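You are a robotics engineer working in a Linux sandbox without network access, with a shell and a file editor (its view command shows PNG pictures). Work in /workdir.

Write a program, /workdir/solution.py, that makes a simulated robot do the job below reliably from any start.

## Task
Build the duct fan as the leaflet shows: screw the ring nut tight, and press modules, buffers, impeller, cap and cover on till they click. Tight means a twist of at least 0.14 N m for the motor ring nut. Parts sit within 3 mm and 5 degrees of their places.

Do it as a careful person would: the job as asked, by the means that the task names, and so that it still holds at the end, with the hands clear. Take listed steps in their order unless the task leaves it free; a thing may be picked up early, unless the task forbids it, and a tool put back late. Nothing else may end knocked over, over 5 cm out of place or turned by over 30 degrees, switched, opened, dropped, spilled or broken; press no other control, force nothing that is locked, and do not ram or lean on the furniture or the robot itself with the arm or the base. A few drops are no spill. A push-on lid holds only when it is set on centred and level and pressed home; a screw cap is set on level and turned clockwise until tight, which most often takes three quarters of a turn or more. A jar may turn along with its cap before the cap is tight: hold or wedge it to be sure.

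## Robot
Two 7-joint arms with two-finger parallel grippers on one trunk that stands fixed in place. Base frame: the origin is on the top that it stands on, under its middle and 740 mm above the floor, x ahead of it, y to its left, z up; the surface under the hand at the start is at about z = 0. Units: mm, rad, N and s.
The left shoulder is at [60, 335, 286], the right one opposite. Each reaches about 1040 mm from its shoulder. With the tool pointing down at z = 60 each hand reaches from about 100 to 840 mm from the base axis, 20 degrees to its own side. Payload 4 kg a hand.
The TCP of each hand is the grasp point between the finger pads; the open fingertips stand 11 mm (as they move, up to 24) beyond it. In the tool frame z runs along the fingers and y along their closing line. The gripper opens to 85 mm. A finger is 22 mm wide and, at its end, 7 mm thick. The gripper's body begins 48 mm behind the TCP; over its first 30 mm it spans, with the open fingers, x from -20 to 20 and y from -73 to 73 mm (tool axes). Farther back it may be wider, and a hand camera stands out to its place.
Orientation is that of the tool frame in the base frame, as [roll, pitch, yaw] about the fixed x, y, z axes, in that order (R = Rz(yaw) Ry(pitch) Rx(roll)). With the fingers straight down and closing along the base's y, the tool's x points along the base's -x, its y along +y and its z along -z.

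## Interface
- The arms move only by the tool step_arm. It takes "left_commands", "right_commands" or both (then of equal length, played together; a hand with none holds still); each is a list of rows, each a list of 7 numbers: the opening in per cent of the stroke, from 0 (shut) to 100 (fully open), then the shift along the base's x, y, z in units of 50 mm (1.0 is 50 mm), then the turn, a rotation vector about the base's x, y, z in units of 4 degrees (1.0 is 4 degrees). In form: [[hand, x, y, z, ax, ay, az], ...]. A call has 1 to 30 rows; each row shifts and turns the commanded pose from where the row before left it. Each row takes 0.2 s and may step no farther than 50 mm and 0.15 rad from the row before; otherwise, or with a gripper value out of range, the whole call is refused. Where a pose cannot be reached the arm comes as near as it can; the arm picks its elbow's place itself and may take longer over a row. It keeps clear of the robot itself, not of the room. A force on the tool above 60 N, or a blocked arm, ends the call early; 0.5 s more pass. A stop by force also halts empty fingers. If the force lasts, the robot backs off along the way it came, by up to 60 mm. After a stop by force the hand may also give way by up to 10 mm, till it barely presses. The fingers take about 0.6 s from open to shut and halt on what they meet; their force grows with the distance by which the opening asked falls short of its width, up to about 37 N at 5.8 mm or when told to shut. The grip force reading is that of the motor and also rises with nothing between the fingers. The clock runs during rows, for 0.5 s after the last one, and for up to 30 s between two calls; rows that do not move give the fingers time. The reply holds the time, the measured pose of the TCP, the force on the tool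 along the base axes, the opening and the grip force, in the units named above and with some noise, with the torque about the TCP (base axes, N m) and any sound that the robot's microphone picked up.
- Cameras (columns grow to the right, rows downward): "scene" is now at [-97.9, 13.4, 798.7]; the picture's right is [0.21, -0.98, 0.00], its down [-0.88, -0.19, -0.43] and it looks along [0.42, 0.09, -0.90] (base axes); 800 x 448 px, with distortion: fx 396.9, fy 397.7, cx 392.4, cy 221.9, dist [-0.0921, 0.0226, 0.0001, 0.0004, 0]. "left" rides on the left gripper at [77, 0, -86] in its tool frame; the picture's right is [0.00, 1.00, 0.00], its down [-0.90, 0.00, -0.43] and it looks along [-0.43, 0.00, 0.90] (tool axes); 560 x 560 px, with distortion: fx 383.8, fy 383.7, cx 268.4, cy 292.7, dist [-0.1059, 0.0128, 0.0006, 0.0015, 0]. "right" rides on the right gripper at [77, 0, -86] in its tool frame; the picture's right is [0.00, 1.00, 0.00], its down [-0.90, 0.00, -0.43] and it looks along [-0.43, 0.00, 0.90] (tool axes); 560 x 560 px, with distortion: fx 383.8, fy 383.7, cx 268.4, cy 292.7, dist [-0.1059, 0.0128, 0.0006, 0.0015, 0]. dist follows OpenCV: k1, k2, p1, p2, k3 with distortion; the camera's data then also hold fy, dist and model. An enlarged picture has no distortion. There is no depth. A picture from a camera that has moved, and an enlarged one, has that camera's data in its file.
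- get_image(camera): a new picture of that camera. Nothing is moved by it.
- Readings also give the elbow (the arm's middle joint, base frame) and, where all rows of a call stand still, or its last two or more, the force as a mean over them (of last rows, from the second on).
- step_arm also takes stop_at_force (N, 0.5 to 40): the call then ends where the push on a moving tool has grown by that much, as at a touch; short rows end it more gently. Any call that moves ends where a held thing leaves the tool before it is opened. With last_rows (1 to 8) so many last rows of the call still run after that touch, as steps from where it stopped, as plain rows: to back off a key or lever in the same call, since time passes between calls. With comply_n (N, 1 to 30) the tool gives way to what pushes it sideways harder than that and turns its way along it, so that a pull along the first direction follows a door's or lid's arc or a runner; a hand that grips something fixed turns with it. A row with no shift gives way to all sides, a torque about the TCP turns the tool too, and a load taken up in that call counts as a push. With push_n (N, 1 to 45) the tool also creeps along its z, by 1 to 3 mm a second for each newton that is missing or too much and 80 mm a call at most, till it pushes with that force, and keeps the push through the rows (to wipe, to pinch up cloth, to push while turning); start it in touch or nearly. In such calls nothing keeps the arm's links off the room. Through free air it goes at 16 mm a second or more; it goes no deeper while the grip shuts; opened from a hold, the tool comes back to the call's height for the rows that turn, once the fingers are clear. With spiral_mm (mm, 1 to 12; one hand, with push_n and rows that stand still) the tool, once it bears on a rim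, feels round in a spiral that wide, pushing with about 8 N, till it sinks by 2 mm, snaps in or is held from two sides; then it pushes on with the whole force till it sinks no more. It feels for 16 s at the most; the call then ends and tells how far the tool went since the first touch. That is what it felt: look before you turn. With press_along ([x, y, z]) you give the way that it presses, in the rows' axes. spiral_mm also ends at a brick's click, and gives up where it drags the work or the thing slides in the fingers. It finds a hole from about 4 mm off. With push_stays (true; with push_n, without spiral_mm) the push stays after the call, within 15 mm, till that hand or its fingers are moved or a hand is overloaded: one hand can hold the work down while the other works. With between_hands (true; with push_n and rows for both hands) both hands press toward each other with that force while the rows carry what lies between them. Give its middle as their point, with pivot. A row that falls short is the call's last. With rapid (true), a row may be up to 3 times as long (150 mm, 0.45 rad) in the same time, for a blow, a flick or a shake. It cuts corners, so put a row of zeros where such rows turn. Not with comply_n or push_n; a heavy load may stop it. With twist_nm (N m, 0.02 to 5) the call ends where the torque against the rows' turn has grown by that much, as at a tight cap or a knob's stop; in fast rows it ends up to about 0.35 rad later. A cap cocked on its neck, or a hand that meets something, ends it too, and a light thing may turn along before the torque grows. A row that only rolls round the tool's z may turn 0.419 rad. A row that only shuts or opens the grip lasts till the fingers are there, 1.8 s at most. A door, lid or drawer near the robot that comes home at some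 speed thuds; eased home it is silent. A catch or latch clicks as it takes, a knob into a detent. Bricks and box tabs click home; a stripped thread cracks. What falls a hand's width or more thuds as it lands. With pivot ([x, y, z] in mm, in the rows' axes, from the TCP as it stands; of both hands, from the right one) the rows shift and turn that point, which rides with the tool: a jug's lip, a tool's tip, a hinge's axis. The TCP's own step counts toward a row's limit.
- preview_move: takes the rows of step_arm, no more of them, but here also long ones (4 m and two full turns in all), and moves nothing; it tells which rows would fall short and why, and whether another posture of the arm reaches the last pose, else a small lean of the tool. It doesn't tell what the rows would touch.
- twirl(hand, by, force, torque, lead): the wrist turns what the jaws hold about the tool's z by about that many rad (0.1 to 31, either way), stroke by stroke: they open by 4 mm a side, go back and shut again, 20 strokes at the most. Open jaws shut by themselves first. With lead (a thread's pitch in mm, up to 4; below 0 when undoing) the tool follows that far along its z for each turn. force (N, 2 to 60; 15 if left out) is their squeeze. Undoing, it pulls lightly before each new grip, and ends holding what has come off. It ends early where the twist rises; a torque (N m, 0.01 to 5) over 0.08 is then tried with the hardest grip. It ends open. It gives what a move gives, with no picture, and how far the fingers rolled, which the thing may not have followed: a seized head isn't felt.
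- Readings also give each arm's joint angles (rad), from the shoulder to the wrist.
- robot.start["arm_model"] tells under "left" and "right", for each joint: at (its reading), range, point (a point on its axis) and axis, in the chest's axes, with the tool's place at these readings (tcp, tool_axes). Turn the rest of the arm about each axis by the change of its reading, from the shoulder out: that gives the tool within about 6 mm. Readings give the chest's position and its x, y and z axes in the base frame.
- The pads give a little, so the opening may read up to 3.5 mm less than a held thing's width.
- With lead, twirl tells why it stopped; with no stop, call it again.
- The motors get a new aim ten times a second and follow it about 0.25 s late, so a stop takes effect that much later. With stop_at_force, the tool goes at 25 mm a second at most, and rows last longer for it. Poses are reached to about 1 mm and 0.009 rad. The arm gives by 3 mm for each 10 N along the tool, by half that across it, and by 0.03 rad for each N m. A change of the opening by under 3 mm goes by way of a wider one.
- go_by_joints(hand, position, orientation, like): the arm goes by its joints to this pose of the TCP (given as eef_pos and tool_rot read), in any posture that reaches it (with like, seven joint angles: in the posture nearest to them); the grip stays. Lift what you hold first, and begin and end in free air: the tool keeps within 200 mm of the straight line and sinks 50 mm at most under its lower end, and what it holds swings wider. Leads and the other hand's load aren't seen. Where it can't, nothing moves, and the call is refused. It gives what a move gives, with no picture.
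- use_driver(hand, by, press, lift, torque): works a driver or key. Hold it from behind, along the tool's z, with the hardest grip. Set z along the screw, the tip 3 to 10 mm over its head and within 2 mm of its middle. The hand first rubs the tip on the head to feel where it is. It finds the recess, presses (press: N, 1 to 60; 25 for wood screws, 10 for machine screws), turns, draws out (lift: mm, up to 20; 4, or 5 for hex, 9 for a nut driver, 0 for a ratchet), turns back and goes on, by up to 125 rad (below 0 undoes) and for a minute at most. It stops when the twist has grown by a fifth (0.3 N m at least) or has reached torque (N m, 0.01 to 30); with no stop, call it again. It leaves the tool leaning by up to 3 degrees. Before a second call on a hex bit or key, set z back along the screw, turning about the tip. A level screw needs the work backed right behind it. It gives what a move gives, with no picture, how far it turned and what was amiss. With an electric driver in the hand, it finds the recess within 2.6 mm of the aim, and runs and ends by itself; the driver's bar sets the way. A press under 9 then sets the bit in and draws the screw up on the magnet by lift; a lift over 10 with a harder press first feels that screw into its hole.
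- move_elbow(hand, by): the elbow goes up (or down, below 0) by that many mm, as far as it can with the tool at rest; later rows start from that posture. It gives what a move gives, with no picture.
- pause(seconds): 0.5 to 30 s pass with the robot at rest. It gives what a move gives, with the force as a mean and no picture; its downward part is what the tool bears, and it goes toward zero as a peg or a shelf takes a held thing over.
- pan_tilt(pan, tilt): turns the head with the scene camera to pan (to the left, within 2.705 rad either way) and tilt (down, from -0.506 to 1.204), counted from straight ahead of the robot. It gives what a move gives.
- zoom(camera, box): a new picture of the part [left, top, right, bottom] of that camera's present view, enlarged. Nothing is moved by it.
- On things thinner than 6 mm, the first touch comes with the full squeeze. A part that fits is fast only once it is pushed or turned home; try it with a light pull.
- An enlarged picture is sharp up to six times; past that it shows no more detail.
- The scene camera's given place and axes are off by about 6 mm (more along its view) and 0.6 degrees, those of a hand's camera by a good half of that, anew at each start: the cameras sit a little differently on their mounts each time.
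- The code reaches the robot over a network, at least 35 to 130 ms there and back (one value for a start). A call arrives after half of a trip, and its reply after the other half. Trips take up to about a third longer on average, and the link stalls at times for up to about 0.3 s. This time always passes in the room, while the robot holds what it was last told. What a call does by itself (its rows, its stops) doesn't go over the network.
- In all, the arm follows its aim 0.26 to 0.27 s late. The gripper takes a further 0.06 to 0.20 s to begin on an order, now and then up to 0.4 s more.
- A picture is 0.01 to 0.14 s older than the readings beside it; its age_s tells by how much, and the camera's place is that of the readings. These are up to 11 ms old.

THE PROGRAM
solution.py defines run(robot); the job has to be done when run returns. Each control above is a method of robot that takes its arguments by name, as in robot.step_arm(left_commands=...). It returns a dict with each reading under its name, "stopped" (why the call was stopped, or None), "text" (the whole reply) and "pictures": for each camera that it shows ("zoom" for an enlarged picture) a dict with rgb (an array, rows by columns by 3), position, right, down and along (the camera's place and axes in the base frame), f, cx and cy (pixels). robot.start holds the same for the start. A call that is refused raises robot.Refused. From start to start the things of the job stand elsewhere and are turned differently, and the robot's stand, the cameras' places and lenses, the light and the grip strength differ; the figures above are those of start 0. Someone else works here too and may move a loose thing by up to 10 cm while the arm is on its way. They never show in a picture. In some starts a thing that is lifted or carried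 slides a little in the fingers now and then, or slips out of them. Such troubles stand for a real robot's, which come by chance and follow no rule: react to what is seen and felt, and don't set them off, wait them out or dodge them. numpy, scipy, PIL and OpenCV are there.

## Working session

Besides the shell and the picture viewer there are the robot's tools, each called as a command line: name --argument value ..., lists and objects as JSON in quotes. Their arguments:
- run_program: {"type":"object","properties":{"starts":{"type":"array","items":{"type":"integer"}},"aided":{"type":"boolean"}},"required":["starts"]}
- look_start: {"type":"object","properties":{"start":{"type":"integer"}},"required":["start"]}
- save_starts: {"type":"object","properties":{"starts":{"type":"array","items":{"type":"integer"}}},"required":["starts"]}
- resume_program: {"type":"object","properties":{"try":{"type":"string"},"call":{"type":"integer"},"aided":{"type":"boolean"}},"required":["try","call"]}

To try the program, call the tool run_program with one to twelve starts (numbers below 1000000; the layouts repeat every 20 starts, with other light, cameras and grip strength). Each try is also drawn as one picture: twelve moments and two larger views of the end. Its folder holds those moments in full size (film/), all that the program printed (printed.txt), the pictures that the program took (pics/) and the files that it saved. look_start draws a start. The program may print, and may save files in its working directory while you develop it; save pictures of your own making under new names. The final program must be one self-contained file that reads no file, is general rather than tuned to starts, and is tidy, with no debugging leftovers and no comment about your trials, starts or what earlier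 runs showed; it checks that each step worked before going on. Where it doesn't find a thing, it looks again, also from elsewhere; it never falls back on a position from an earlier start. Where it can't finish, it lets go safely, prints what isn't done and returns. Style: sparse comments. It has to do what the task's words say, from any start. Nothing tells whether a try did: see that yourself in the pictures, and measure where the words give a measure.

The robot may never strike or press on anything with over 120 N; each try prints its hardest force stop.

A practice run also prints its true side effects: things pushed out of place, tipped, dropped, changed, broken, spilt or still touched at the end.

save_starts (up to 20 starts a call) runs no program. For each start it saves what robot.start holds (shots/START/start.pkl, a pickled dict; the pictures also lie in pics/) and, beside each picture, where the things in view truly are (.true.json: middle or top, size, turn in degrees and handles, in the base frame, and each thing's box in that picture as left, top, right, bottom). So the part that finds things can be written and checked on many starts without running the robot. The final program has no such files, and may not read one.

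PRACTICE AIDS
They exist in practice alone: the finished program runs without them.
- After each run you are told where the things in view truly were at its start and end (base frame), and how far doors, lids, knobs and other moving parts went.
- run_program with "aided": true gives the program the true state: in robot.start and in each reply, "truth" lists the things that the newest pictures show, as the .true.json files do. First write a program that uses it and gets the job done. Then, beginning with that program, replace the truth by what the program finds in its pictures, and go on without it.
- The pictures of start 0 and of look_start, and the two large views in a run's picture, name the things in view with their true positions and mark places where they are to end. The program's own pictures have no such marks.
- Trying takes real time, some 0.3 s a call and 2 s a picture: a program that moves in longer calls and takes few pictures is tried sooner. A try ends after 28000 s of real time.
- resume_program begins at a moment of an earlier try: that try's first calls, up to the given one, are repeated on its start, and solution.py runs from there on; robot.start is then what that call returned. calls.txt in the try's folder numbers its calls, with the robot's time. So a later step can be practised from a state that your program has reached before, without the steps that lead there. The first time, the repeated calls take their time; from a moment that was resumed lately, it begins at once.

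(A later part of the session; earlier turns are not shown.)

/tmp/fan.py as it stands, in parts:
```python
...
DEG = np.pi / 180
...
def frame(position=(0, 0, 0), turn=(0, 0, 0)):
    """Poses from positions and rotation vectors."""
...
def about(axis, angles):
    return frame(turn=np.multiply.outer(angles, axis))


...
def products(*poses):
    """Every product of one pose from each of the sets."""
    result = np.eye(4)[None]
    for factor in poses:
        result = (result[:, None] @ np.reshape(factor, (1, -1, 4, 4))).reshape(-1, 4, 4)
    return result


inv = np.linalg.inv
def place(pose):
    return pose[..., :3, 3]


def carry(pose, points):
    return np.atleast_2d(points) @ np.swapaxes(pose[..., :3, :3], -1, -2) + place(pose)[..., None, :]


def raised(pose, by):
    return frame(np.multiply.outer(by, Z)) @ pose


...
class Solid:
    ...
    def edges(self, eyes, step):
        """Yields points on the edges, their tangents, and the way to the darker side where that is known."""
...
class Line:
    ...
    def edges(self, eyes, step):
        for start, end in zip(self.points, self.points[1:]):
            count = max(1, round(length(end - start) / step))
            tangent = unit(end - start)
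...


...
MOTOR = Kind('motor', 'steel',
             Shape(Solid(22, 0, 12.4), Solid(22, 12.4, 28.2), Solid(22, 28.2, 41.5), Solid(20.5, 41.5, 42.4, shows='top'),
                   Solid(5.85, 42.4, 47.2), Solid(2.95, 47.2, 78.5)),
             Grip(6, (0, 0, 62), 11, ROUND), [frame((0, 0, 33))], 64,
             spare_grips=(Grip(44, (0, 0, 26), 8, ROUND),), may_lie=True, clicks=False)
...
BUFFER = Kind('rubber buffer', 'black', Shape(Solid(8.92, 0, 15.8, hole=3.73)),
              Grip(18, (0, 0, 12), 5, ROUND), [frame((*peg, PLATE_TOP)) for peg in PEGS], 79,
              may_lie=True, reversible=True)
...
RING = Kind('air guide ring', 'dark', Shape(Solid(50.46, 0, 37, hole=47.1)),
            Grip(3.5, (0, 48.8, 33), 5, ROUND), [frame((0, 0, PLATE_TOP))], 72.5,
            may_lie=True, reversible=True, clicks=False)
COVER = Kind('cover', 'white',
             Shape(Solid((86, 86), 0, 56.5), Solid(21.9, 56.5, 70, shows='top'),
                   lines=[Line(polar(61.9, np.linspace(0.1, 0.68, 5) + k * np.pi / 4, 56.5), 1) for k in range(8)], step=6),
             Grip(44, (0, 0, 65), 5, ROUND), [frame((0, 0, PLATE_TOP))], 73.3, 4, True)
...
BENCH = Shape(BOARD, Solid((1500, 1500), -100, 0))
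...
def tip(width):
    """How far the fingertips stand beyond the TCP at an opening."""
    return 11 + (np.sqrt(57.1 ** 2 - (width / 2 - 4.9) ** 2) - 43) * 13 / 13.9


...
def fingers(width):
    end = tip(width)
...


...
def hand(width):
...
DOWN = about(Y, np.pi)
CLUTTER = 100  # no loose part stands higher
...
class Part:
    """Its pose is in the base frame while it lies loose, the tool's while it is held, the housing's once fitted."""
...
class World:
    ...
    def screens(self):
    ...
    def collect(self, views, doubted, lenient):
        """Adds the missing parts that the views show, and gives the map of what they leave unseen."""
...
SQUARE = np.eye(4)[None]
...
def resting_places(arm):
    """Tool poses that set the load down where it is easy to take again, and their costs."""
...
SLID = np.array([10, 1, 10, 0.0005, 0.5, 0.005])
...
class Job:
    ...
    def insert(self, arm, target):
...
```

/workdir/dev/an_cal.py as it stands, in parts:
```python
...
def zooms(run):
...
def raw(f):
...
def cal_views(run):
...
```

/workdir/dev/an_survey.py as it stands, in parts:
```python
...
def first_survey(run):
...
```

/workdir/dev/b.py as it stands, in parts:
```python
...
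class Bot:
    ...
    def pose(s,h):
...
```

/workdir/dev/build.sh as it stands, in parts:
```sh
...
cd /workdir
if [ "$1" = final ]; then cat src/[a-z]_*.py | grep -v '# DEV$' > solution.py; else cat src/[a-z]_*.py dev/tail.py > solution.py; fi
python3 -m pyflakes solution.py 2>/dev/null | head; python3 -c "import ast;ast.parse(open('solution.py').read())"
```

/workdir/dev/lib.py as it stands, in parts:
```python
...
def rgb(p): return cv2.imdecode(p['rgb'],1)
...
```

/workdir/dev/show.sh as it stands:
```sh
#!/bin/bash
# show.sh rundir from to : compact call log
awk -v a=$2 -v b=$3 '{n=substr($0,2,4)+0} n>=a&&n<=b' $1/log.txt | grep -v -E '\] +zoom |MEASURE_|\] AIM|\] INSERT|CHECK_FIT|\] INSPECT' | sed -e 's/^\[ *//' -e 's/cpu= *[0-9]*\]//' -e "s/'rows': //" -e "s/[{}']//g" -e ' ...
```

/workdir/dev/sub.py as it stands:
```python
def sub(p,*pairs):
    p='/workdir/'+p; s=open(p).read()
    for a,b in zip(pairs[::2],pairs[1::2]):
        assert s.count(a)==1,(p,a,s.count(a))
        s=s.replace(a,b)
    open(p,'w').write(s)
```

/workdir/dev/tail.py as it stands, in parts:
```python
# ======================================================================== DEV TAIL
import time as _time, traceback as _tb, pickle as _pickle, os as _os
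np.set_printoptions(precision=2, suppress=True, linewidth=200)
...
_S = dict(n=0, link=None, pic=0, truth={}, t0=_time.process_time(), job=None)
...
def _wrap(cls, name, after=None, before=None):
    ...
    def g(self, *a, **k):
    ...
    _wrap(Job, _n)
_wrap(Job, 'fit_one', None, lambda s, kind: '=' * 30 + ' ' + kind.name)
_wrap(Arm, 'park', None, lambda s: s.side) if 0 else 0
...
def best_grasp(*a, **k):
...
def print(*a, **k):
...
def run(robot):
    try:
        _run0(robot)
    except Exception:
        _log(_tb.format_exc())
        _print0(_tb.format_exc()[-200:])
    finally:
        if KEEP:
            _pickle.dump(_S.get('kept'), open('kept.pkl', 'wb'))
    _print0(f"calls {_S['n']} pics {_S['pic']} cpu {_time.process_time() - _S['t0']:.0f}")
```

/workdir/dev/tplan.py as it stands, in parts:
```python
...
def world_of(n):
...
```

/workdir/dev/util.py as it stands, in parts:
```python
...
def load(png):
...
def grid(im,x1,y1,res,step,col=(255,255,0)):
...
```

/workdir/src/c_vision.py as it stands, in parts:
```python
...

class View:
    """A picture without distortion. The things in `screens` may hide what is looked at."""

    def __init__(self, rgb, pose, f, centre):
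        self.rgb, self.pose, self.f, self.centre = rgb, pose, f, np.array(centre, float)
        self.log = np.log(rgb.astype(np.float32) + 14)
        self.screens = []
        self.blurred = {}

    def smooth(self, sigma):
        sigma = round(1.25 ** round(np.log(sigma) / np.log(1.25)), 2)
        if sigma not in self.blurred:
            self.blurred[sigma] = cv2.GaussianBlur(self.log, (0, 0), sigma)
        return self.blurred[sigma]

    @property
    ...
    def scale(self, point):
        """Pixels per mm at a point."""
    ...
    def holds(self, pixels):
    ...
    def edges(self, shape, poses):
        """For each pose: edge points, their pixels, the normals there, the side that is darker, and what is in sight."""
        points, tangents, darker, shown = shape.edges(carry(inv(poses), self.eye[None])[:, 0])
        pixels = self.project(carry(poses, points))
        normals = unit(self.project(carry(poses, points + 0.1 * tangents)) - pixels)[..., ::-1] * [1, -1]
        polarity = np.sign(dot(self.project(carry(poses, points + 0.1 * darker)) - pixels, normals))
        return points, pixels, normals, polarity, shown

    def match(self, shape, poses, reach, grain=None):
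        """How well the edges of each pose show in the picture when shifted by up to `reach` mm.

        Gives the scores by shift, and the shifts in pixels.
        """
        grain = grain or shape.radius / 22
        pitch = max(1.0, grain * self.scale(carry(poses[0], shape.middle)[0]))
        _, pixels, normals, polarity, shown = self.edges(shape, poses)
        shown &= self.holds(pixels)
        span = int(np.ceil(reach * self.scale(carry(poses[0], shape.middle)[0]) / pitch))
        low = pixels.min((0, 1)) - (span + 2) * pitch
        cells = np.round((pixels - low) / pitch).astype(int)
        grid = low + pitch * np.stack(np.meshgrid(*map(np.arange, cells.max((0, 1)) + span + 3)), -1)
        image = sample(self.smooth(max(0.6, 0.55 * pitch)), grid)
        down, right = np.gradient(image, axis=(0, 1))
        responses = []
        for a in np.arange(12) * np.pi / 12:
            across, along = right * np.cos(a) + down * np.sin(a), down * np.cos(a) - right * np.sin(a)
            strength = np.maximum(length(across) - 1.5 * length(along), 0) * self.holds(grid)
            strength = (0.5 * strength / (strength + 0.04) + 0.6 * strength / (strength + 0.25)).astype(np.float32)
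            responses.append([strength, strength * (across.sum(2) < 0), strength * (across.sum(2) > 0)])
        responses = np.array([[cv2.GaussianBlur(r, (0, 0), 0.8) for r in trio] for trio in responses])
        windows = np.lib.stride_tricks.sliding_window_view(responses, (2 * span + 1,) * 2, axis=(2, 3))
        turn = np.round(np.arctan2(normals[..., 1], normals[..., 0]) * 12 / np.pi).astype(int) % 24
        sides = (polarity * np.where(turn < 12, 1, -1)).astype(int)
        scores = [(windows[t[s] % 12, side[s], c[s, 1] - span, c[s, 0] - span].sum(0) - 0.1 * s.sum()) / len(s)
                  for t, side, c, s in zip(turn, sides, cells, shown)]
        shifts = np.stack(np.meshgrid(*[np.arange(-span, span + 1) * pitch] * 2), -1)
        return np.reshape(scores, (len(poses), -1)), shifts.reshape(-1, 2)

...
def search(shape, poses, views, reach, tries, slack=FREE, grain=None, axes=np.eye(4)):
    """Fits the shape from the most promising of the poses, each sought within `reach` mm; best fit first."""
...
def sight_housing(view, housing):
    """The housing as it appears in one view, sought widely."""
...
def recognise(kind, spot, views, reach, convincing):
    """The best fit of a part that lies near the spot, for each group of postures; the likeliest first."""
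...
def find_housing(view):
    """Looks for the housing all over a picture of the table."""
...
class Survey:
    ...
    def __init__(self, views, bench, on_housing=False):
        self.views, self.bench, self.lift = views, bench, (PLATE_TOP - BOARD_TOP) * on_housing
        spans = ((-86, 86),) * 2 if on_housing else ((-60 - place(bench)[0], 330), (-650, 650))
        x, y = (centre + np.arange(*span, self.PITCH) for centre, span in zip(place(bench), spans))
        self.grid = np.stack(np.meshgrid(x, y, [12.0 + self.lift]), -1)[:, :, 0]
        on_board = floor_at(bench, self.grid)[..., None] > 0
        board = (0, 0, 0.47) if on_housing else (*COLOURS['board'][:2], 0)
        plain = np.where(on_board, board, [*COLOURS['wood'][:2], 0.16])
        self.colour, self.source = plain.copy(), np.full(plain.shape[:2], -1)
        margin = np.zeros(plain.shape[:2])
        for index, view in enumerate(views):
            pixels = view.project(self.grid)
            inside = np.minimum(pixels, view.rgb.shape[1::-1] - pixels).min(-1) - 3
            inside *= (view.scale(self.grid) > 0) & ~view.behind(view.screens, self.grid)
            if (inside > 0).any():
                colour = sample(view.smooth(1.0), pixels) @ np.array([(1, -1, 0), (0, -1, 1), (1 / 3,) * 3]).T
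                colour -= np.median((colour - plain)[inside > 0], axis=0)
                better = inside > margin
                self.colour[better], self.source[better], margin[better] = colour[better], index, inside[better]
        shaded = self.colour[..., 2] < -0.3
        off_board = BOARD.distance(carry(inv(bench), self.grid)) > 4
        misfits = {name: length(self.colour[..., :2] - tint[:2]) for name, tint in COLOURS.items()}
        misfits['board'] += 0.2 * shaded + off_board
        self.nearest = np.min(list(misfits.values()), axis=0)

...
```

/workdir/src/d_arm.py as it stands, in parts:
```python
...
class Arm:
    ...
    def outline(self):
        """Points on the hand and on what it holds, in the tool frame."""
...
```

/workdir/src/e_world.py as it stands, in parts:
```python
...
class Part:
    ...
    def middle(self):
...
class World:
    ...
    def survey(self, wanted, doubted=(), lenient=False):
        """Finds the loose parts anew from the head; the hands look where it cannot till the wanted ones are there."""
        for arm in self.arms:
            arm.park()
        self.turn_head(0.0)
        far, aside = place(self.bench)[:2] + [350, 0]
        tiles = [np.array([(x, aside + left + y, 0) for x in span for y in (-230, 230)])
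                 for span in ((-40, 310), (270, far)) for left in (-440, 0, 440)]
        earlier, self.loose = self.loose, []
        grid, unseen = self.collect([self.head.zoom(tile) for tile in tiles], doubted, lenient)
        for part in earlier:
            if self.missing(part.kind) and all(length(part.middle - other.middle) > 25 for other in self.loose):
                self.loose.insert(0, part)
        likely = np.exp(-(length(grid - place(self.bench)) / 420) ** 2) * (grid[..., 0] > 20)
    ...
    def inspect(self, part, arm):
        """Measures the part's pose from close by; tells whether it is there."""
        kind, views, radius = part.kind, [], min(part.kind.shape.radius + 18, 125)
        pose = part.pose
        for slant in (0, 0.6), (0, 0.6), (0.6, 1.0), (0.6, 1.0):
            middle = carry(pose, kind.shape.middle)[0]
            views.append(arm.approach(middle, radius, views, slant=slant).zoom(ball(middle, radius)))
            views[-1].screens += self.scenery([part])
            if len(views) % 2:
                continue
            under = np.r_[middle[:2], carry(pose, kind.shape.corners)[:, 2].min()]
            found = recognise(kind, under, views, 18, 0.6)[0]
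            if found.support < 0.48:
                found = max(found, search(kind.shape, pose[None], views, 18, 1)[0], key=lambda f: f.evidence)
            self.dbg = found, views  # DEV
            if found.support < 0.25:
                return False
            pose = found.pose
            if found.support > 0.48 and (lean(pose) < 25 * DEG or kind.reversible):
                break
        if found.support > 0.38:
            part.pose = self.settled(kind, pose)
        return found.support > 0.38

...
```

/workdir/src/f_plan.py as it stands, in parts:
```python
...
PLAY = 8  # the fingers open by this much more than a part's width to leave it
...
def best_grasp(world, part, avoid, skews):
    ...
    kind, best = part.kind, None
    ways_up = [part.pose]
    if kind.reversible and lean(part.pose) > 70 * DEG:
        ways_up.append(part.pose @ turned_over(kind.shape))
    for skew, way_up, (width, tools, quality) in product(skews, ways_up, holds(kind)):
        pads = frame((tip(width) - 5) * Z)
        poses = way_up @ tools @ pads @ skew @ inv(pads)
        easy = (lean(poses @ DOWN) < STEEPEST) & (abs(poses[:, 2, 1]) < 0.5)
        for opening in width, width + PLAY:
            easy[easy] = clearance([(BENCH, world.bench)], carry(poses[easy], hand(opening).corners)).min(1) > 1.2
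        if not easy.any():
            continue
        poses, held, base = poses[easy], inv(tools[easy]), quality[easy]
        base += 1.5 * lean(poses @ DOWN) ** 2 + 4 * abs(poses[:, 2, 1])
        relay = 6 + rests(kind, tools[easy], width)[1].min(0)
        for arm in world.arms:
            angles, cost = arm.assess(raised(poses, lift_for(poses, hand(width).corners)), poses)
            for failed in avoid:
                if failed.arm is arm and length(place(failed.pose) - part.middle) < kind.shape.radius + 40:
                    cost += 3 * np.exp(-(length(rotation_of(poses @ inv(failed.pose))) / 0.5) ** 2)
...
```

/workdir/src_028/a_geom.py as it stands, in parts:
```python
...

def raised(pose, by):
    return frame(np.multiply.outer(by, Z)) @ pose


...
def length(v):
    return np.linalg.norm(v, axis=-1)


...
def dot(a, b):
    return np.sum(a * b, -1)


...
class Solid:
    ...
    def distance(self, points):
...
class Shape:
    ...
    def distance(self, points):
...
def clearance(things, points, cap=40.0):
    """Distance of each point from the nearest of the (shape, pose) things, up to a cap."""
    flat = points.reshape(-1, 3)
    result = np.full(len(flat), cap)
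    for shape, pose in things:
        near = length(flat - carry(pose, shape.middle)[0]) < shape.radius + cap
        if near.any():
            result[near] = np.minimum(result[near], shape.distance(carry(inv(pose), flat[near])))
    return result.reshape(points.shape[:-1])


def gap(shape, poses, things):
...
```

```bash
cd /workdir && dev/show.sh runs/034_start73 164 172 230; echo; dev/show.sh runs/034_start73 240 245 200; echo; dev/show.sh runs/034_start41 86 108 210 | grep -vE 'pause|go_by' ; dev/show.sh runs/034_start41 150 167 210 | grep -vE 'pause|go_by'
```

```text
164 t= 449.1 left 1 open 34 d [0. 0. 0.] -> pos [244.5 48.5 126.2] F [ 0.9 -0.1 -0.1] Tz 0.0 open 34.0 q3/7 -0.044 2.257 
165 t= 457.6 go_by_joints left [197. -4. 143.] -> pos [197.6 -4.5 142.3] F [0.6 0.7 0.1] Tz 0.01 open 34.4 q3/7 0.023 -0.363 
165 t= 457.6 TAKE humidity module left cost 5.6 width 18 opening 34 tool lean 12 held lean 0 [ 6. 0. 38.05]
166 t= 461.6 left stop_at_force: 5, 17 open 34 d [ 0. 0. -65.93] -> pos [197.1 -4.1 75.7] F [ 0.5 0. -0.4] Tz 0.02 open 33.8 q3/7 0.051 -0.442 
168 t= 462.8 left 2 open 34 d [0.01 0.5 0.01] r [0. 0. 0.26] -> pos [197. -3.1 76. ] F [0.3 0.4 0.5] Tz 0.0 open 33.8 q3/7 0.052 -0.447 
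169 t= 465.0 left stop_at_force: 4, 8 open 34 d [ 0. 0. -30.] -> pos [197.2 -4.5 45.9] F [-0.4 -1.2 -0.2] Tz -0.01 open 34.3 q3/7 0.075 -0.482 
170 t= 466.0 left 1 open 0 d [0. 0. 0.] -> pos [197.1 -4.4 45.8] F [ 0.9 -1. 1.3] Tz 0.02 open 19.6 q3/7 0.075 -0.482 
170 t= 466.0 = taken sup 0.78 ev 95 d026_take_humidity_module
171 t= 467.6 left 5 open 0 d [ 0. 0. 107.6] r [ 0. -0. -0.] -> pos [197.4 -3.4 154. ] F [ 0.3 -0.5 0.1] Tz 0.01 open 0.0 q3/7 0.005 -0.367 
171 t= 467.6 PRINT Trying again: the part is not between the fingers.
172 t= 468.8 left 1 open 8 d [0. 0. 0.] -> pos [197.4 -3.5 153.8] F [ 0.1 -0.4 0.2] Tz -0.02 open 7.9 q3/7 0.005 -0.368 

240 t= 620.8 right 1 open 0 d [0. 0. 0.] -> pos [ 294.8 -177. 35.7] F [ 1. -0.3 0.9] Tz -0.04 open 31.9 q3/7 -0.007 -0.021 
240 t= 620.8 = taken sup 0.69 ev 67 d032_take_humidity_module
241 t= 622.5 right 5 open 0 d [ 0. 0. 106.06] r [ 0. -0. -0.] -> pos [ 294.6 -177.3 141.3] F [-0.5 0.1 0.3] Tz -0.01 open 31.9 q3/7 -0.016 -0.028 
242 t= 622.5 = load humidity module sup 0.72 ev 65 d033_load_humidity_module in tool [-8.78 0.73 33.1 ] 45.0 alt 0.72/0.89 [ 0.66 0.02 -1.32] 0.5 mid [ 279.52 -186.87 123.85] lean 90.0 err [-0.48 -0.8
242 t= 622.5 PUT_ASIDE 
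243 t= 625.9 go_by_joints right [ 295. -177. 231.] -> pos [ 294.7 -177.2 231.3] F [ 0.3 0. -0.5] Tz 0.0 open 31.9 q3/7 -0.023 -0.035 
244 t= 632.6 go_by_joints right [ 581. -348. 145.] -> pos [ 517.8 -312.5 151.6] F [ 0. -0.6 -0.5] Tz -0.03 open 0.2 q3/7 0.035 -2.049 STOP stopped (right hand): the held thing left the tool heard: thu
244 t= 632.6 put_aside TROUBLE the part is not between the fingers
244 t= 632.6 PRINT Trying again: the part is not between the fingers.
245 t= 633.8 right 1 open 8 d [0. 0. 0.] -> pos [ 517.7 -312.8 152.7] F [-0.6 0.7 0.4] Tz 0.03 open 7.8 q3/7 0.035 -2.047 

86 t= 172.9 = inspected True left motor sup 0.40 ev 72 d003_inspect_motor mid [497.3 93.37 31. ] lean 90.0 err [31.3 21.37 0. ] tt 90
86 t= 172.9 best_grasp 0.7 s
87 t= 178.3 left 1 open 22 d [0. 0. 0.] -> pos [475. 165.7 127.6] F [0. 0.7 0.7] Tz 0.02 open 21.8 q3/7 -0.003 0.67 
88 t= 184.2 TAKE motor left cost 11.2 width 6 opening 22 tool lean 30 held lean 60 [53.69 0. 44.16]
89 t= 187.6 left stop_at_force: 5, 14 open 22 d [ 0. 0. -56.] -> pos [521. 109.8 85.2] F [-0.5 -0.4 0.3] Tz -0.04 open 21.8 q3/7 -0.056 2.443 
91 t= 188.9 left 2 open 22 d [ 0.29 -0.59 0. ] r [-0. 0.01 -0.17] -> pos [522.2 108.9 85.4] F [ 0.7 -0.5 -0.2] Tz 0.0 open 21.8 q3/7 -0.056 2.445 
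92 t= 191.7 left stop_at_force: 4, 11 open 22 d [ 0. 0. -42.79] -> pos [521.4 108.9 42.5] F [ 0.1 -0.8 0.1] Tz 0.01 open 21.8 q3/7 -0.066 2.47 
93 t= 193.1 left 1 open 0 d [0. 0. 0.] -> pos [521.3 109. 42.3] F [0.6 0.4 0. ] Tz 0.03 open 0.2 q3/7 -0.066 2.47 
94 t= 194.4 left 1 open 22 d [0. 0. 0.] -> pos [521.3 109. 42.2] F [ 0.3 0.1 -0.5] Tz 0.04 open 22.2 q3/7 -0.066 2.47 
94 t= 194.4 take TROUBLE the fingers did not close on the motor
94 t= 194.4 = taken sup 0.40 ev 18 d004_take_motor
94 t= 194.4 PRINT Trying again: the fingers did not close on the motor.
95 t= 196.0 left 5 open 22 d [ 0. 0. 99.04] -> pos [521.8 109.6 140.9] F [-0.7 0.5 0. ] Tz -0.04 open 22.2 q3/7 -0.056 2.409 
107 t= 218.9 = inspected False left motor sup 0.34 ev 28 d005_inspect_motor mid [497.54 92.86 31.01] lean 90.0 err [31.54 20.86 0.01] tt 90
107 t= 218.9 SURVEY [motor]
155 t= 321.6 = inspected True left motor sup 0.59 ev 222 d009_inspect_motor mid [577.42 532.98 22. ] lean 90.0 err [0.42 0.98 0. ] tt 90
155 t= 321.6 best_grasp 1.0 s
156 t= 327.7 left 1 open 60 d [0. 0. 0.] -> pos [628.7 403.3 138.6] F [0.7 0.6 0.3] Tz -0.01 open 60.2 q3/7 -0.007 -0.709 
157 t= 332.9 TAKE motor left cost 9.6 width 44 opening 60 tool lean 45 held lean 45 [18.38 0. 32.12]
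158 t= 336.9 left stop_at_force: 5, 17 open 60 d [ 0. 0. -65.] -> pos [577.5 536.3 71. ] F [-0.4 0.6 0.2] Tz -0.04 open 60.2 q3/7 0.04 -2.323 
159 t= 336.9 take TROUBLE the motor is no longer where it was
159 t= 336.9 = taken sup 0.02 ev -47 d010_take_motor
159 t= 336.9 PRINT Trying again: the motor is no longer where it was.
160 t= 338.4 left 3 open 60 d [ 0. 0. 65.2] -> pos [576.4 536.9 137.8] F [-0.5 -0.1 0. ] Tz 0.0 open 60.2 q3/7 0.028 -2.203 
166 t= 346.4 = inspected False left motor sup 0.06 ev -43 d011_inspect_motor mid [577.42 532.98 22. ] lean 90.0 err [-20.58 94.98 0. ] tt 90
166 t= 346.4 SURVEY [motor]
```

```bash
cd /workdir && export OMP_NUM_THREADS=1 && cat > /tmp/e6.py <<'EOF'
import sys
sys.path.insert(0,'dev')
from sub import sub
sub('src/c_vision.py',
'''        shown &= self.holds(pixels)
''', '''        shown &= self.holds(pixels)
        pixels = pixels.clip(0, self.rgb.shape[1::-1])
''',
'''        return points, pixels, normals, polarity, shown
''', '''        return points, pixels, normals, polarity, shown & (self.scale(carry(poses, points)) > 0)
''',
"((-60 - place(bench)[0], 330), (-650, 650))", "((-60 - place(bench)[0], 465), (-650, 650))")
sub('src/e_world.py',
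"far, aside = place(self.bench)[:2] + [350, 0]", "far, aside = place(self.bench)[:2] + [470, 0]",
'''        pose = part.pose
        for slant in''', '''        pose, reach = part.pose, np.clip(0.9 * kind.shape.radius, 18, 40)
        for slant in''',
"found = recognise(kind, under, views, 18, 0.6)[0]", "found = recognise(kind, under, views, reach, 0.6)[0]",
"search(kind.shape, pose[None], views, 18, 1)[0]", "search(kind.shape, pose[None], views, reach, 1)[0]")
EOF
python3 /tmp/e6.py; grep -h '= load cover' runs/03[4]*/log.txt runs/028*/log.txt | cut -c24-200; ls runs/034_start60/pics | tail -3;  ls runs/034_start71/pics | tail -2; cat dev/an_cal.py | head -20
```

```text
8] = load cover sup 0.58 ev 29 d088_load_cover in tool [ 0.31 -0.43 80.77] 0.0 alt 0.37/0.58 [-0.06 -0.14 -0.46] 0.0 mid [413.45 372.62 150.25] lean 0.2 err [ 0.45 -0.38 -0.75] 
9] = load cover sup 0.60 ev 31 d089_load_cover in tool [ 0.37 -0.4  80.77] 0.0 alt 0.60/0.61 [ 0.06 -0.07 -0.07] 0.1 mid [324.04  25.37 124.37] lean 0.2 err [ 0.04 -0.63 -0.63] 
6] = load cover sup 0.58 ev 31 d091_load_cover in tool [ 0.02 -0.22 80.56] 0.0 alt 0.58/0.68 [-0.27 -0.03 -0.13] 0.3 mid [307.76 473.55 151.19] lean 0.1 err [-0.24 -0.45 -0.81] 
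8] = load cover sup 0.60 ev 33 d092_load_cover in tool [ 0.01 -0.28 80.56] 0.0 alt 0.60/0.68 [-0.23 -0.01 -0.13] 0.3 mid [323.89  75.64 124.22] lean 0.1 err [-0.11 -0.36 -0.78] 
0] = load cover sup 0.46 ev 16 d093_load_cover in tool [-6.06 -0.17 80.73] 0.0 alt 0.46/0.64 [-0.31 -0.05 -0.73] 0.2 mid [278.82 315.11 149.89] lean 0.1 err [-0.18 -0.89 -1.11] 
1] = load cover sup 0.51 ev 22 d094_load_cover in tool [-6.05 -0.16 80.73] 0.0 alt 0.51/0.64 [-0.37 -0.03 -0.82] 0.2 mid [325.4   24.07 124.56] lean 0.2 err [ 0.4   0.07 -1.44] 
0] = load cover sup 0.61 ev 31 d097_load_cover in tool [ 1.52  0.06 80.33] 0.3 alt 0.33/0.61 [-0.41 -0.08 -0.71] 0.3 mid [285.93 412.16 150.45] lean 0.3 err [-0.07 -0.84 -0.55] 
1] = load cover sup 0.62 ev 32 d098_load_cover in tool [ 1.53  0.02 80.33] 0.3 alt 0.62/0.61 [ 0.01 -0.05 -0.1 ] 0.1 mid [324.12  25.46 123.39] lean 0.1 err [ 0.12 -0.54 -0.61] 
8] = load cover sup 0.41 ev 12 d096_load_cover in tool [ 0.11 -1.03 81.14] 0.0 alt 0.41/0.68 [-0.15 -0.21 -0.6 ] 0.1 mid [315.51 441.68 150.56] lean 0.2 err [ 0.51 -0.32 -0.44] 
0] = load cover sup 0.70 ev 41 d097_load_cover in tool [ 0.06 -1.37 80.43] 0.0 alt 0.40/0.70 [-0.2 -0.2 -0.7] 0.0 mid [324.17  23.57 125.62] lean 0.4 err [ 1.17  0.57 -0.38] tru
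6] = load cover sup 0.42 ev 13 d113_load_cover in tool [ 1.3  -0.22 81.53] 0.0 alt 0.42/0.62 [ 0.06 -0.21 -0.53] 0.1 mid [328.47 410.6  149.8 ] lean 0.3 err [-0.53 -0.4  -1.2 ] 
8] = load cover sup 0.67 ev 39 d114_load_cover in tool [ 1.41 -0.58 80.94] 0.1 alt 0.35/0.67 [ 0.07 -0.19 -0.58] 0.1 mid [323.03  25.95 124.31] lean 0.1 err [ 0.03 -0.05 -0.69] 
2] = load cover sup 0.45 ev 16 d097_load_cover in tool [ 0.64  0.07 80.76] 0.0 alt 0.45/0.70 [ 0.1  -0.38 -0.56] 0.1 mid [324.97 434.2  149.9 ] lean 0.2 err [-0.03  0.2  -1.1 ] 
3] = load cover sup 0.40 ev 11 d098_load_cover in tool [ 0.63  0.04 80.76] 0.0 alt 0.40/0.63 [ 0.04 -0.35 -0.6 ] 0.1 mid [323.17  24.95 123.92] lean 0.2 err [-0.83 -0.05 -1.08] 
5] = load cover sup 0.49 ev 27 d092_load_cover in tool [37.15  0.12 73.6 ] 32.0 alt 0.49/0.52 [ 0.02 -0.   -0.01] 0.1 mid [263.66 348.72 149.95] lean 0.3 err [-0.34  0.72 -0.05]
1] = load cover sup 0.64 ev 36 d096_load_cover in tool [-0.01  0.32 80.55] 0.0 alt 0.37/0.64 [-0.34  0.04 -1.08] 0.0 mid [369.85 325.46 150.46] lean 0.1 err [-0.15  0.46 -0.54] 
2] = load cover sup 0.71 ev 44 d097_load_cover in tool [-0.02  0.32 80.55] 0.0 alt 0.71/0.71 [ 0.02  0.   -0.01] 0.0 mid [324.13  26.64 123.6 ] lean 0.2 err [ 0.13  0.64 -0.4 ] 
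1] = load cover sup 0.44 ev 13 d094_load_cover in tool [-0.24  0.46 81.25] 0.0 alt 0.44/0.58 [-0.12  0.02 -0.34] 0.0 mid [219.12 502.65 150.51] lean 0.1 err [ 0.12  0.65 -1.49] 
2] = load cover sup 0.45 ev 14 d095_load_cover in tool [-0.22  0.46 81.25] 0.0 alt 0.45/0.54 [-0.15  0.01 -0.5 ] 0.1 mid [325.41 227.48 123.98] lean 0.2 err [-0.59  0.48 -1.02] 
3] = load cover sup 0.57 ev 27 d106_load_cover in tool [ 8.87  0.15 80.77] 8.0 alt 0.57/0.66 [-0.24 -0.01 -0.13] 0.3 mid [254.67 350.39 148.95] lean 0.2 err [ 0.67  0.39 -0.05] 
0] = load cover sup 0.62 ev 34 d110_load_cover in tool [-1.09  0.37 80.92] 0.0 alt 0.62/0.64 [-0.04 -0.01 -0.01] 0.0 mid [277.21 244.38 151.01] lean 0.2 err [ 0.21 -0.62  0.01] 
0] = load cover sup 0.62 ev 34 d111_load_cover in tool [-1.13  0.37 80.92] 0.0 alt 0.62/0.63 [-0.05 -0.01  0.  ] 0.1 mid [274.22 -24.91 124.53] lean 0.2 err [ 0.22  0.09 -0.47] 
8] = load cover sup 0.53 ev 22 d099_load_cover in tool [-18.1   -0.32  79.92] 16.0 alt 0.53/0.68 [-0.26 -0.23 -1.06] 0.3 mid [250.   354.91 149.57] lean 0.4 err [ 1.   -0.09 -1.
4] = load cover sup 0.60 ev 31 d103_load_cover in tool [ 0.25 -0.21 82.18] 0.0 alt 0.60/0.73 [-0.09 -0.04 -0.16] 0.1 mid [ 371.71 -275.25  148.82] lean 0.0 err [ 0.71 -0.25 -0.1
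5] = load cover sup 0.58 ev 29 d104_load_cover in tool [ 0.26 -0.24 82.18] 0.0 alt 0.58/0.66 [-0.09  0.   -0.21] 0.0 mid [326.09  26.03 124.06] lean 0.1 err [ 0.09  0.03 -0.94] 
5] = load cover sup 0.40 ev 12 d114_load_cover in tool [26.62 -0.43 78.03] 24.0 alt 0.40/0.57 [ 0.06 -0.07 -0.45] 0.0 mid [234.47 443.1  150.62] lean 0.2 err [-0.53  0.1  -0.38]
1] = load cover sup 0.51 ev 22 d118_load_cover in tool [ 0.44 -0.3  81.15] 0.0 alt 0.51/0.62 [-0.03 -0.01 -0.19] 0.0 mid [370.58 424.34 150.66] lean 0.1 err [-0.42 -0.66 -0.34] 
2] = load cover sup 0.61 ev 33 d119_load_cover in tool [ 0.46 -0.26 81.14] 0.0 alt 0.61/0.68 [-0.02  0.   -0.14] 0.0 mid [324.57 123.84 124.4 ] lean 0.1 err [-0.43 -0.16 -0.6 ] 
6] = load cover sup 0.62 ev 33 d093_load_cover in tool [-1.08 -0.02 80.23] 0.0 alt 0.62/0.67 [ 0.01 -0.04 -0.15] 0.0 mid [337.99 325.79 150.86] lean 0.1 err [-0.01 -0.21 -0.14] 
6] = load cover sup 0.60 ev 32 d094_load_cover in tool [-1.02 -0.07 80.23] 0.0 alt 0.60/0.70 [ 0.   -0.06 -0.13] 0.0 mid [325.64 -23.74 123.9 ] lean 0.1 err [ 0.64  0.26 -0.1 ] 
1] = load cover sup 0.64 ev 36 d102_load_cover in tool [-1.09 -0.27 80.58] 0.1 alt 0.36/0.64 [-0.15 -0.28 -0.49] 0.1 mid [316.8  311.77 151.22] lean 0.1 err [ 0.8  -0.23 -0.78] 
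1] = load cover sup 0.65 ev 36 d103_load_cover in tool [-1.1  -0.28 80.58] 0.2 alt 0.65/0.66 [-0.04 -0.    0.02] 0.0 mid [276.8  -25.11 124.03] lean 0.2 err [ 0.8  -0.11 -0.97] 
2] = load cover sup 0.60 ev 31 d097_load_cover in tool [-0.2  -0.52 81.75] 0.0 alt 0.60/0.68 [ 0.02 -0.04  0.18] 0.0 mid [273.55 414.78 148.77] lean 0.1 err [-0.45 -0.22 -0.23] 
3] = load cover sup 0.63 ev 35 d098_load_cover in tool [-0.15 -0.54 81.76] 0.0 alt 0.63/0.66 [ 0.04 -0.03  0.13] 0.0 mid [326.01  24.18 123.9 ] lean 0.3 err [ 0.01  0.18 -0.1 ] 
527_zoom.png
532_zoom.json
532_zoom.png
478_zoom.json
478_zoom.png
import sys; sys.path.insert(0,'/workdir/dev')
from lib import *
import re
def zooms(run):
    calls=[l.split() for l in open(run+'/calls.txt') if l.strip()[0].isdigit()]
    zf=sorted(glob.glob(run+'/pics/*zoom.png')); z=[int(c[0]) for c in calls if c[-1]=='zoom']
    return dict(zip(z,zf))
def raw(f):
    j=json.load(open(f[:-3]+'json')); return View(np.array(Image.open(f).convert('RGB')),camera_pose(j),j['f'],(j['cx'],j['cy']))
def cal_views(run):
    zs=zooms(run); out={}; cur=None
    for l in open(run+'/log.txt'):
        if '] CALIBRATE' in l: cur=[]
        m=re.match(r'\[ *(\d+).*zoom \{.camera.: .(left|right)',l)
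        if m and cur is not None: cur.append(zs[int(m[1])])
        m=re.search(r'calibrated (\w+) \[(.*?)\]',l)
        if m: out[m[1]]=(cur,np.array(m[2].split(),float)); cur=None
        if 'SURVEY' in l: break
    return out
if __name__=='__main__':
```

```bash
cd /workdir && export OMP_NUM_THREADS=1 && cat > /tmp/t9.py <<'EOF'
import sys; sys.path.insert(0,'/workdir/dev')
from an_cal import *
from tplan import world_of
import resource
w,T=world_of(0); mount=w.arms[0].mount
for f in 'runs/034_start60/pics/532_zoom.png','runs/034_start71/pics/478_zoom.png':
    v=raw(f); tool=v.pose@inv(mount); v.screens=[(fingers(42),tool)]
    for yaw in 0,30,60:
        expected=tool@frame((0,0,81))@DOWN@about(Z,yaw*DEG)
        pads = tool @ frame((tip(42) - 6) * Z)
        starts = products(pads, frame(np.outer([0, -4, 4, 8], Z)), about(Y, np.arange(-6, 7) * 6 * DEG), inv(pads) @ expected)
        px=v.edges(COVER.shape,starts)[1]
        t=time.time(); r=search(COVER.shape, starts, [v], 10, 4, SLID, 0.6, tool)[0]
        print(yaw,'unclipped extent px',np.ptp(px,axis=(0,1)).round(),round(r.support,2),round(time.time()-t,1),resource.getrusage(0).ru_maxrss//1024,'MB')
EOF
timeout 200 python3 /tmp/t9.py
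```

```text
0 unclipped extent px [1106.  645.] 0.22 0.9 234 MB
30 unclipped extent px [ 825. 1020.] 0.62 0.7 234 MB
60 unclipped extent px [ 828. 1020.] 0.27 0.7 234 MB
0 unclipped extent px [1106.  645.] 0.15 0.8 234 MB
30 unclipped extent px [ 825. 1020.] 0.25 0.8 235 MB
60 unclipped extent px [ 828. 1020.] 0.2 0.8 235 MB
```

```bash
cd /workdir && dmesg 2>/dev/null | tail -5; cat /sys/fs/cgroup/memory.events /sys/fs/cgroup/memory.max /sys/fs/cgroup/memory.peak 2>/dev/null; free -m; ls runs/034_start60 | grep -v '^d[0-9]'; cat runs/034_start60/printed.txt | tail -5; tail -3 runs/034_start60/calls.txt; df -h /workdir | tail -1; ls -l --time-style=full-iso runs/034_start*/log.txt | awk '{print $7,$9}'
```

```text
               total        used        free      shared  buff/cache   available
Mem:            3984         363        3397          13         458        3621
Swap:              0           0           0
calls.txt
film
film.png
log.txt
pics
printed.txt
solution.py
482 1054.9 s step_arm
483 1056.6 s step_arm
484 1056.8 s zoom
/dev/vda        252G  5.7G   76G   7% /
03:48:28.166124306 runs/034_start41/log.txt
03:46:21.814129980 runs/034_start42/log.txt
03:48:15.738124864 runs/034_start60/log.txt
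03:46:53.490128557 runs/034_start64/log.txt
03:46:27.782129712 runs/034_start69/log.txt
03:47:39.310126500 runs/034_start70/log.txt
03:46:03.834130787 runs/034_start71/log.txt
03:47:09.642127832 runs/034_start72/log.txt
03:52:39.750113007 runs/034_start73/log.txt
03:47:23.694127201 runs/034_start76/log.txt
03:47:38.514126535 runs/034_start77/log.txt
```

```bash
cd /workdir && export OMP_NUM_THREADS=1 && cat > /tmp/e7.py <<'EOF'
import sys
sys.path.insert(0,'dev')
from sub import sub
sub('src/c_vision.py',
'''        self.screens = []
        self.blurred = {}

    def smooth(self, sigma):
        sigma = round(1.25 ** round(np.log(sigma) / np.log(1.25)), 2)
        if sigma not in self.blurred:
            self.blurred[sigma] = cv2.GaussianBlur(self.log, (0, 0), sigma)
        return self.blurred[sigma]
''', '''        self.screens = []

    def smooth(self, sigma):
        return blurred(self, 1.25 ** round(np.log(sigma) / np.log(1.25)))
''',
'''class View:
''', '''@lru_cache(16)
def blurred(view, sigma):
    return cv2.GaussianBlur(view.log, (0, 0), sigma)


class View:
''',
'''        responses = []
        for a in np.arange(12) * np.pi / 12:
''', '''        responses = np.empty((12, 3, *grid.shape[:2]), np.float32)
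        for trio, a in zip(responses, np.arange(12) * np.pi / 12):
''',
'''            responses.append([strength, strength * (across.sum(2) < 0), strength * (across.sum(2) > 0)])
        responses = np.array([[cv2.GaussianBlur(r, (0, 0), 0.8) for r in trio] for trio in responses])
''', '''            trio[:] = [cv2.GaussianBlur(strength * wanted, (0, 0), 0.8) for wanted in (1, across.sum(2) < 0, across.sum(2) > 0)]
''')
sub('dev/tail.py', '''cpu {_time.process_time() - _S['t0']:.0f}")''', '''cpu {_time.process_time() - _S['t0']:.0f} MB {_res.getrusage(0).ru_maxrss // 1024}")''',
"import time as _time,", "import resource as _res, time as _time,",
'''_wrap(Job, 'fit_one', None, lambda s, kind: '=' * 30 + ' ' + kind.name)''', '''_wrap(Job, 'fit_one', None, lambda s, kind: '=' * 30 + f' {kind.name} MB {_res.getrusage(0).ru_maxrss // 1024}')''')
EOF
python3 /tmp/e7.py; timeout 200 python3 /tmp/t9.py | head -2
cat > /tmp/t10.py <<'EOF'
import sys; sys.path.insert(0,'/workdir/dev')
from an_survey import *
import resource,tracemalloc
tracemalloc.start()
def mark(s): print(s,tracemalloc.get_traced_memory()[1]>>20,resource.getrusage(0).ru_maxrss//1024,flush=True); tracemalloc.reset_peak()
w,T,views=first_survey('runs/034_start64'); mark('load')
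for v in views: v.screens=w.screens()
w.collect(views,[],False); mark('collect')
for k in MOTOR,COVER,BUFFER,RING:
    p=[p for p in w.loose if p.kind is k][0]; g=best_grasp(w,p,[],SQUARE); mark(k.name)
    a=g.arm; a.pose=raised(g.pose,110); a.load=Part(k,g.held,g.width); resting_places(a); mark(' rest'); a.load=None
vs,_=cal_views('runs/034_start64')['left']; v=raw(vs[1]); sight_housing(v,w.housing); mark('sight')
z=zooms('runs/034_start64'); find_housing(raw(list(z.values())[0])); mark('find')
EOF
timeout 400 python3 /tmp/t10.py
```

```text
0 unclipped extent px [1106.  645.] 0.22 0.7 181 MB
30 unclipped extent px [ 825. 1020.] 0.62 0.6 182 MB
load 38 134
collect 144 256
motor 414 539
 rest 248 539
cover 288 539
 rest 193 539
rubber buffer 303 539
 rest 239 539
air guide ring 266 539
 rest 252 539Traceback (most recent call last):
  File "/tmp/t10.py", line 12, in <module>
    vs,_=cal_views('runs/034_start64')['left']; v=raw(vs[1]); sight_housing(v,w.housing); mark('sight')
         ^^^^^^^^^
NameError: name 'cal_views' is not defined
```

```bash
cd /workdir && export OMP_NUM_THREADS=1 && cat > /tmp/e8.py <<'EOF'
import sys
sys.path.insert(0,'dev')
from sub import sub
sub('src/a_geom.py',
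'''    flat = points.reshape(-1, 3)
    result = np.full(len(flat), cap)
    for shape, pose in things:
        near = length(flat - carry(pose, shape.middle)[0]) < shape.radius + cap
        if near.any():
            result[near] = np.minimum(result[near], shape.distance(carry(inv(pose), flat[near])))
    return result.reshape(points.shape[:-1])
''', '''    flat = points.reshape(-1, 3)
    result = np.full(len(flat), cap)
    for start, (shape, pose) in product(range(0, len(flat), 30000), things):
        batch = flat[start:start + 30000]
        near = start + np.flatnonzero(length(batch - carry(pose, shape.middle)[0]) < shape.radius + cap)
        if len(near):
            result[near] = np.minimum(result[near], shape.distance(carry(inv(pose), flat[near])))
    return result.reshape(points.shape[:-1])
''',
'''    return np.linalg.norm(v, axis=-1)
''', '''    return np.sqrt(dot(v, v))
''',
'''    return np.sum(a * b, -1)
''', '''    return np.einsum('...i,...i', a, b)
''')
EOF
python3 /tmp/e8.py; sed -i 's/^from an_survey import \*/from an_survey import *\nfrom an_cal import cal_views/' /tmp/t10.py; time timeout 400 python3 /tmp/t10.py
```

```text
load 38 134
collect 144 251
motor 414 534
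 rest 177 534
cover 288 534
 rest 149 534
rubber buffer 303 534
 rest 173 534
air guide ring 266 534
 rest 180 534
sight 178 534
find 131 534
real	0m28.248s
user	0m26.775s
sys	0m1.611s
```

```bash
cd /workdir && export OMP_NUM_THREADS=1 && grep -n '2\]\.min(' src/*.py | cut -c1-200
```

```text
src/c_vision.py:240:    lowest = carry(poses, shape.corners)[..., 2].min(-1)
src/c_vision.py:330:            height = middle[2] - carry(found.pose, kind.shape.corners)[:, 2].min()
src/d_arm.py:214:        missing = height - carry(self.pose, self.outline())[:, 2].min()
src/d_arm.py:234:            lowest = swept[..., 2].min(1)
src/d_arm.py:282:        cost[(clearance(things, body).min(1) < 15) | (body[..., 2].min(1) < CLUTTER)] = np.inf
src/e_world.py:218:            under = np.r_[middle[:2], carry(pose, kind.shape.corners)[:, 2].min()]
src/f_plan.py:48:    possible = (leans < STEEPEST) & (carry(lying @ tools, hand(width).corners)[..., 2].min(-1) > margin)
src/f_plan.py:63:    return np.maximum(height - carry(poses, points)[..., 2].min(-1), 30)
src/f_plan.py:108:            fitting = seatings(arm, kind, held[np.where(direct, quality[easy], np.inf).argmin()])[2].min()
src/f_plan.py:138:    own, others = (seatings(each, kind, held)[2].min() for each in (arm, other))
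src/g_job.py:78:        on_housing = carry(arm.pose @ arm.load.pose, arm.load.kind.shape.corners)[:, 2].min() > 50
```

```bash
cd /workdir && export OMP_NUM_THREADS=1 && cat > /tmp/e9.py <<'EOF'
import sys
sys.path.insert(0,'dev')
from sub import sub
sub('src/a_geom.py', '''def raised(pose, by):
''', '''def lowest(pose, points):
    return (pose[..., 2, :3] @ points.T).min(-1) + pose[..., 2, 3]


def raised(pose, by):
''')
sub('src/c_vision.py', '''    lowest = carry(poses, shape.corners)[..., 2].min(-1)
    return frame(spot - middles * [1, 1, 0] - np.multiply.outer(lowest, Z)) @ poses
''', '''    return raised(frame(spot - middles * [1, 1, 0]) @ poses, -lowest(poses, shape.corners))
''', "middle[2] - carry(found.pose, kind.shape.corners)[:, 2].min()", "middle[2] - lowest(found.pose, kind.shape.corners)")
sub('src/d_arm.py', "height - carry(self.pose, self.outline())[:, 2].min()", "height - lowest(self.pose, self.outline())",
'''            lowest = swept[..., 2].min(1)
            if np.isinf(cost[second]) or lowest.min() < min(CLUTTER + 10, lowest[0], lowest[-1]) - 12:
''', '''            heights = swept[..., 2].min(1)
            if np.isinf(cost[second]) or heights.min() < min(CLUTTER + 10, heights[0], heights[-1]) - 12:
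''')
sub('src/e_world.py', "np.r_[middle[:2], carry(pose, kind.shape.corners)[:, 2].min()]", "np.r_[middle[:2], lowest(pose, kind.shape.corners)]")
sub('src/f_plan.py', "(carry(lying @ tools, hand(width).corners)[..., 2].min(-1) > margin)", "(lowest(lying @ tools, hand(width).corners) > margin)",
"height - carry(poses, points)[..., 2].min(-1), 30)", "height - lowest(poses, points), 30)",
'''        for opening in width, width + PLAY:
            easy[easy] = clearance([(BENCH, world.bench)], carry(poses[easy], hand(opening).corners)).min(1) > 1.2
''', '''        for opening in width, width + PLAY:
            easy &= lowest(poses, hand(opening).corners) > 1.2
            easy[easy] = clearance([(BENCH, world.bench)], carry(poses[easy], fingers(opening).corners)).min(1) > 1.2
''')
sub('src/g_job.py', "carry(arm.pose @ arm.load.pose, arm.load.kind.shape.corners)[:, 2].min() > 50", "lowest(arm.pose @ arm.load.pose, arm.load.kind.shape.corners) > 50")
EOF
python3 /tmp/e9.py; time timeout 400 python3 /tmp/t10.py | tr '\n' ';'; timeout 300 python3 /tmp/t1.py | grep -cE 'DIRECT'
```

```text
load 38 134;collect 144 251;motor 169 315; rest 177 315;cover 142 315; rest 149 315;rubber buffer 147 315; rest 173 315;air guide ring 139 315; rest 180 315;sight 178 315;find 131 315;8
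real	0m27.457s
user	0m27.149s
sys	0m0.467s
```

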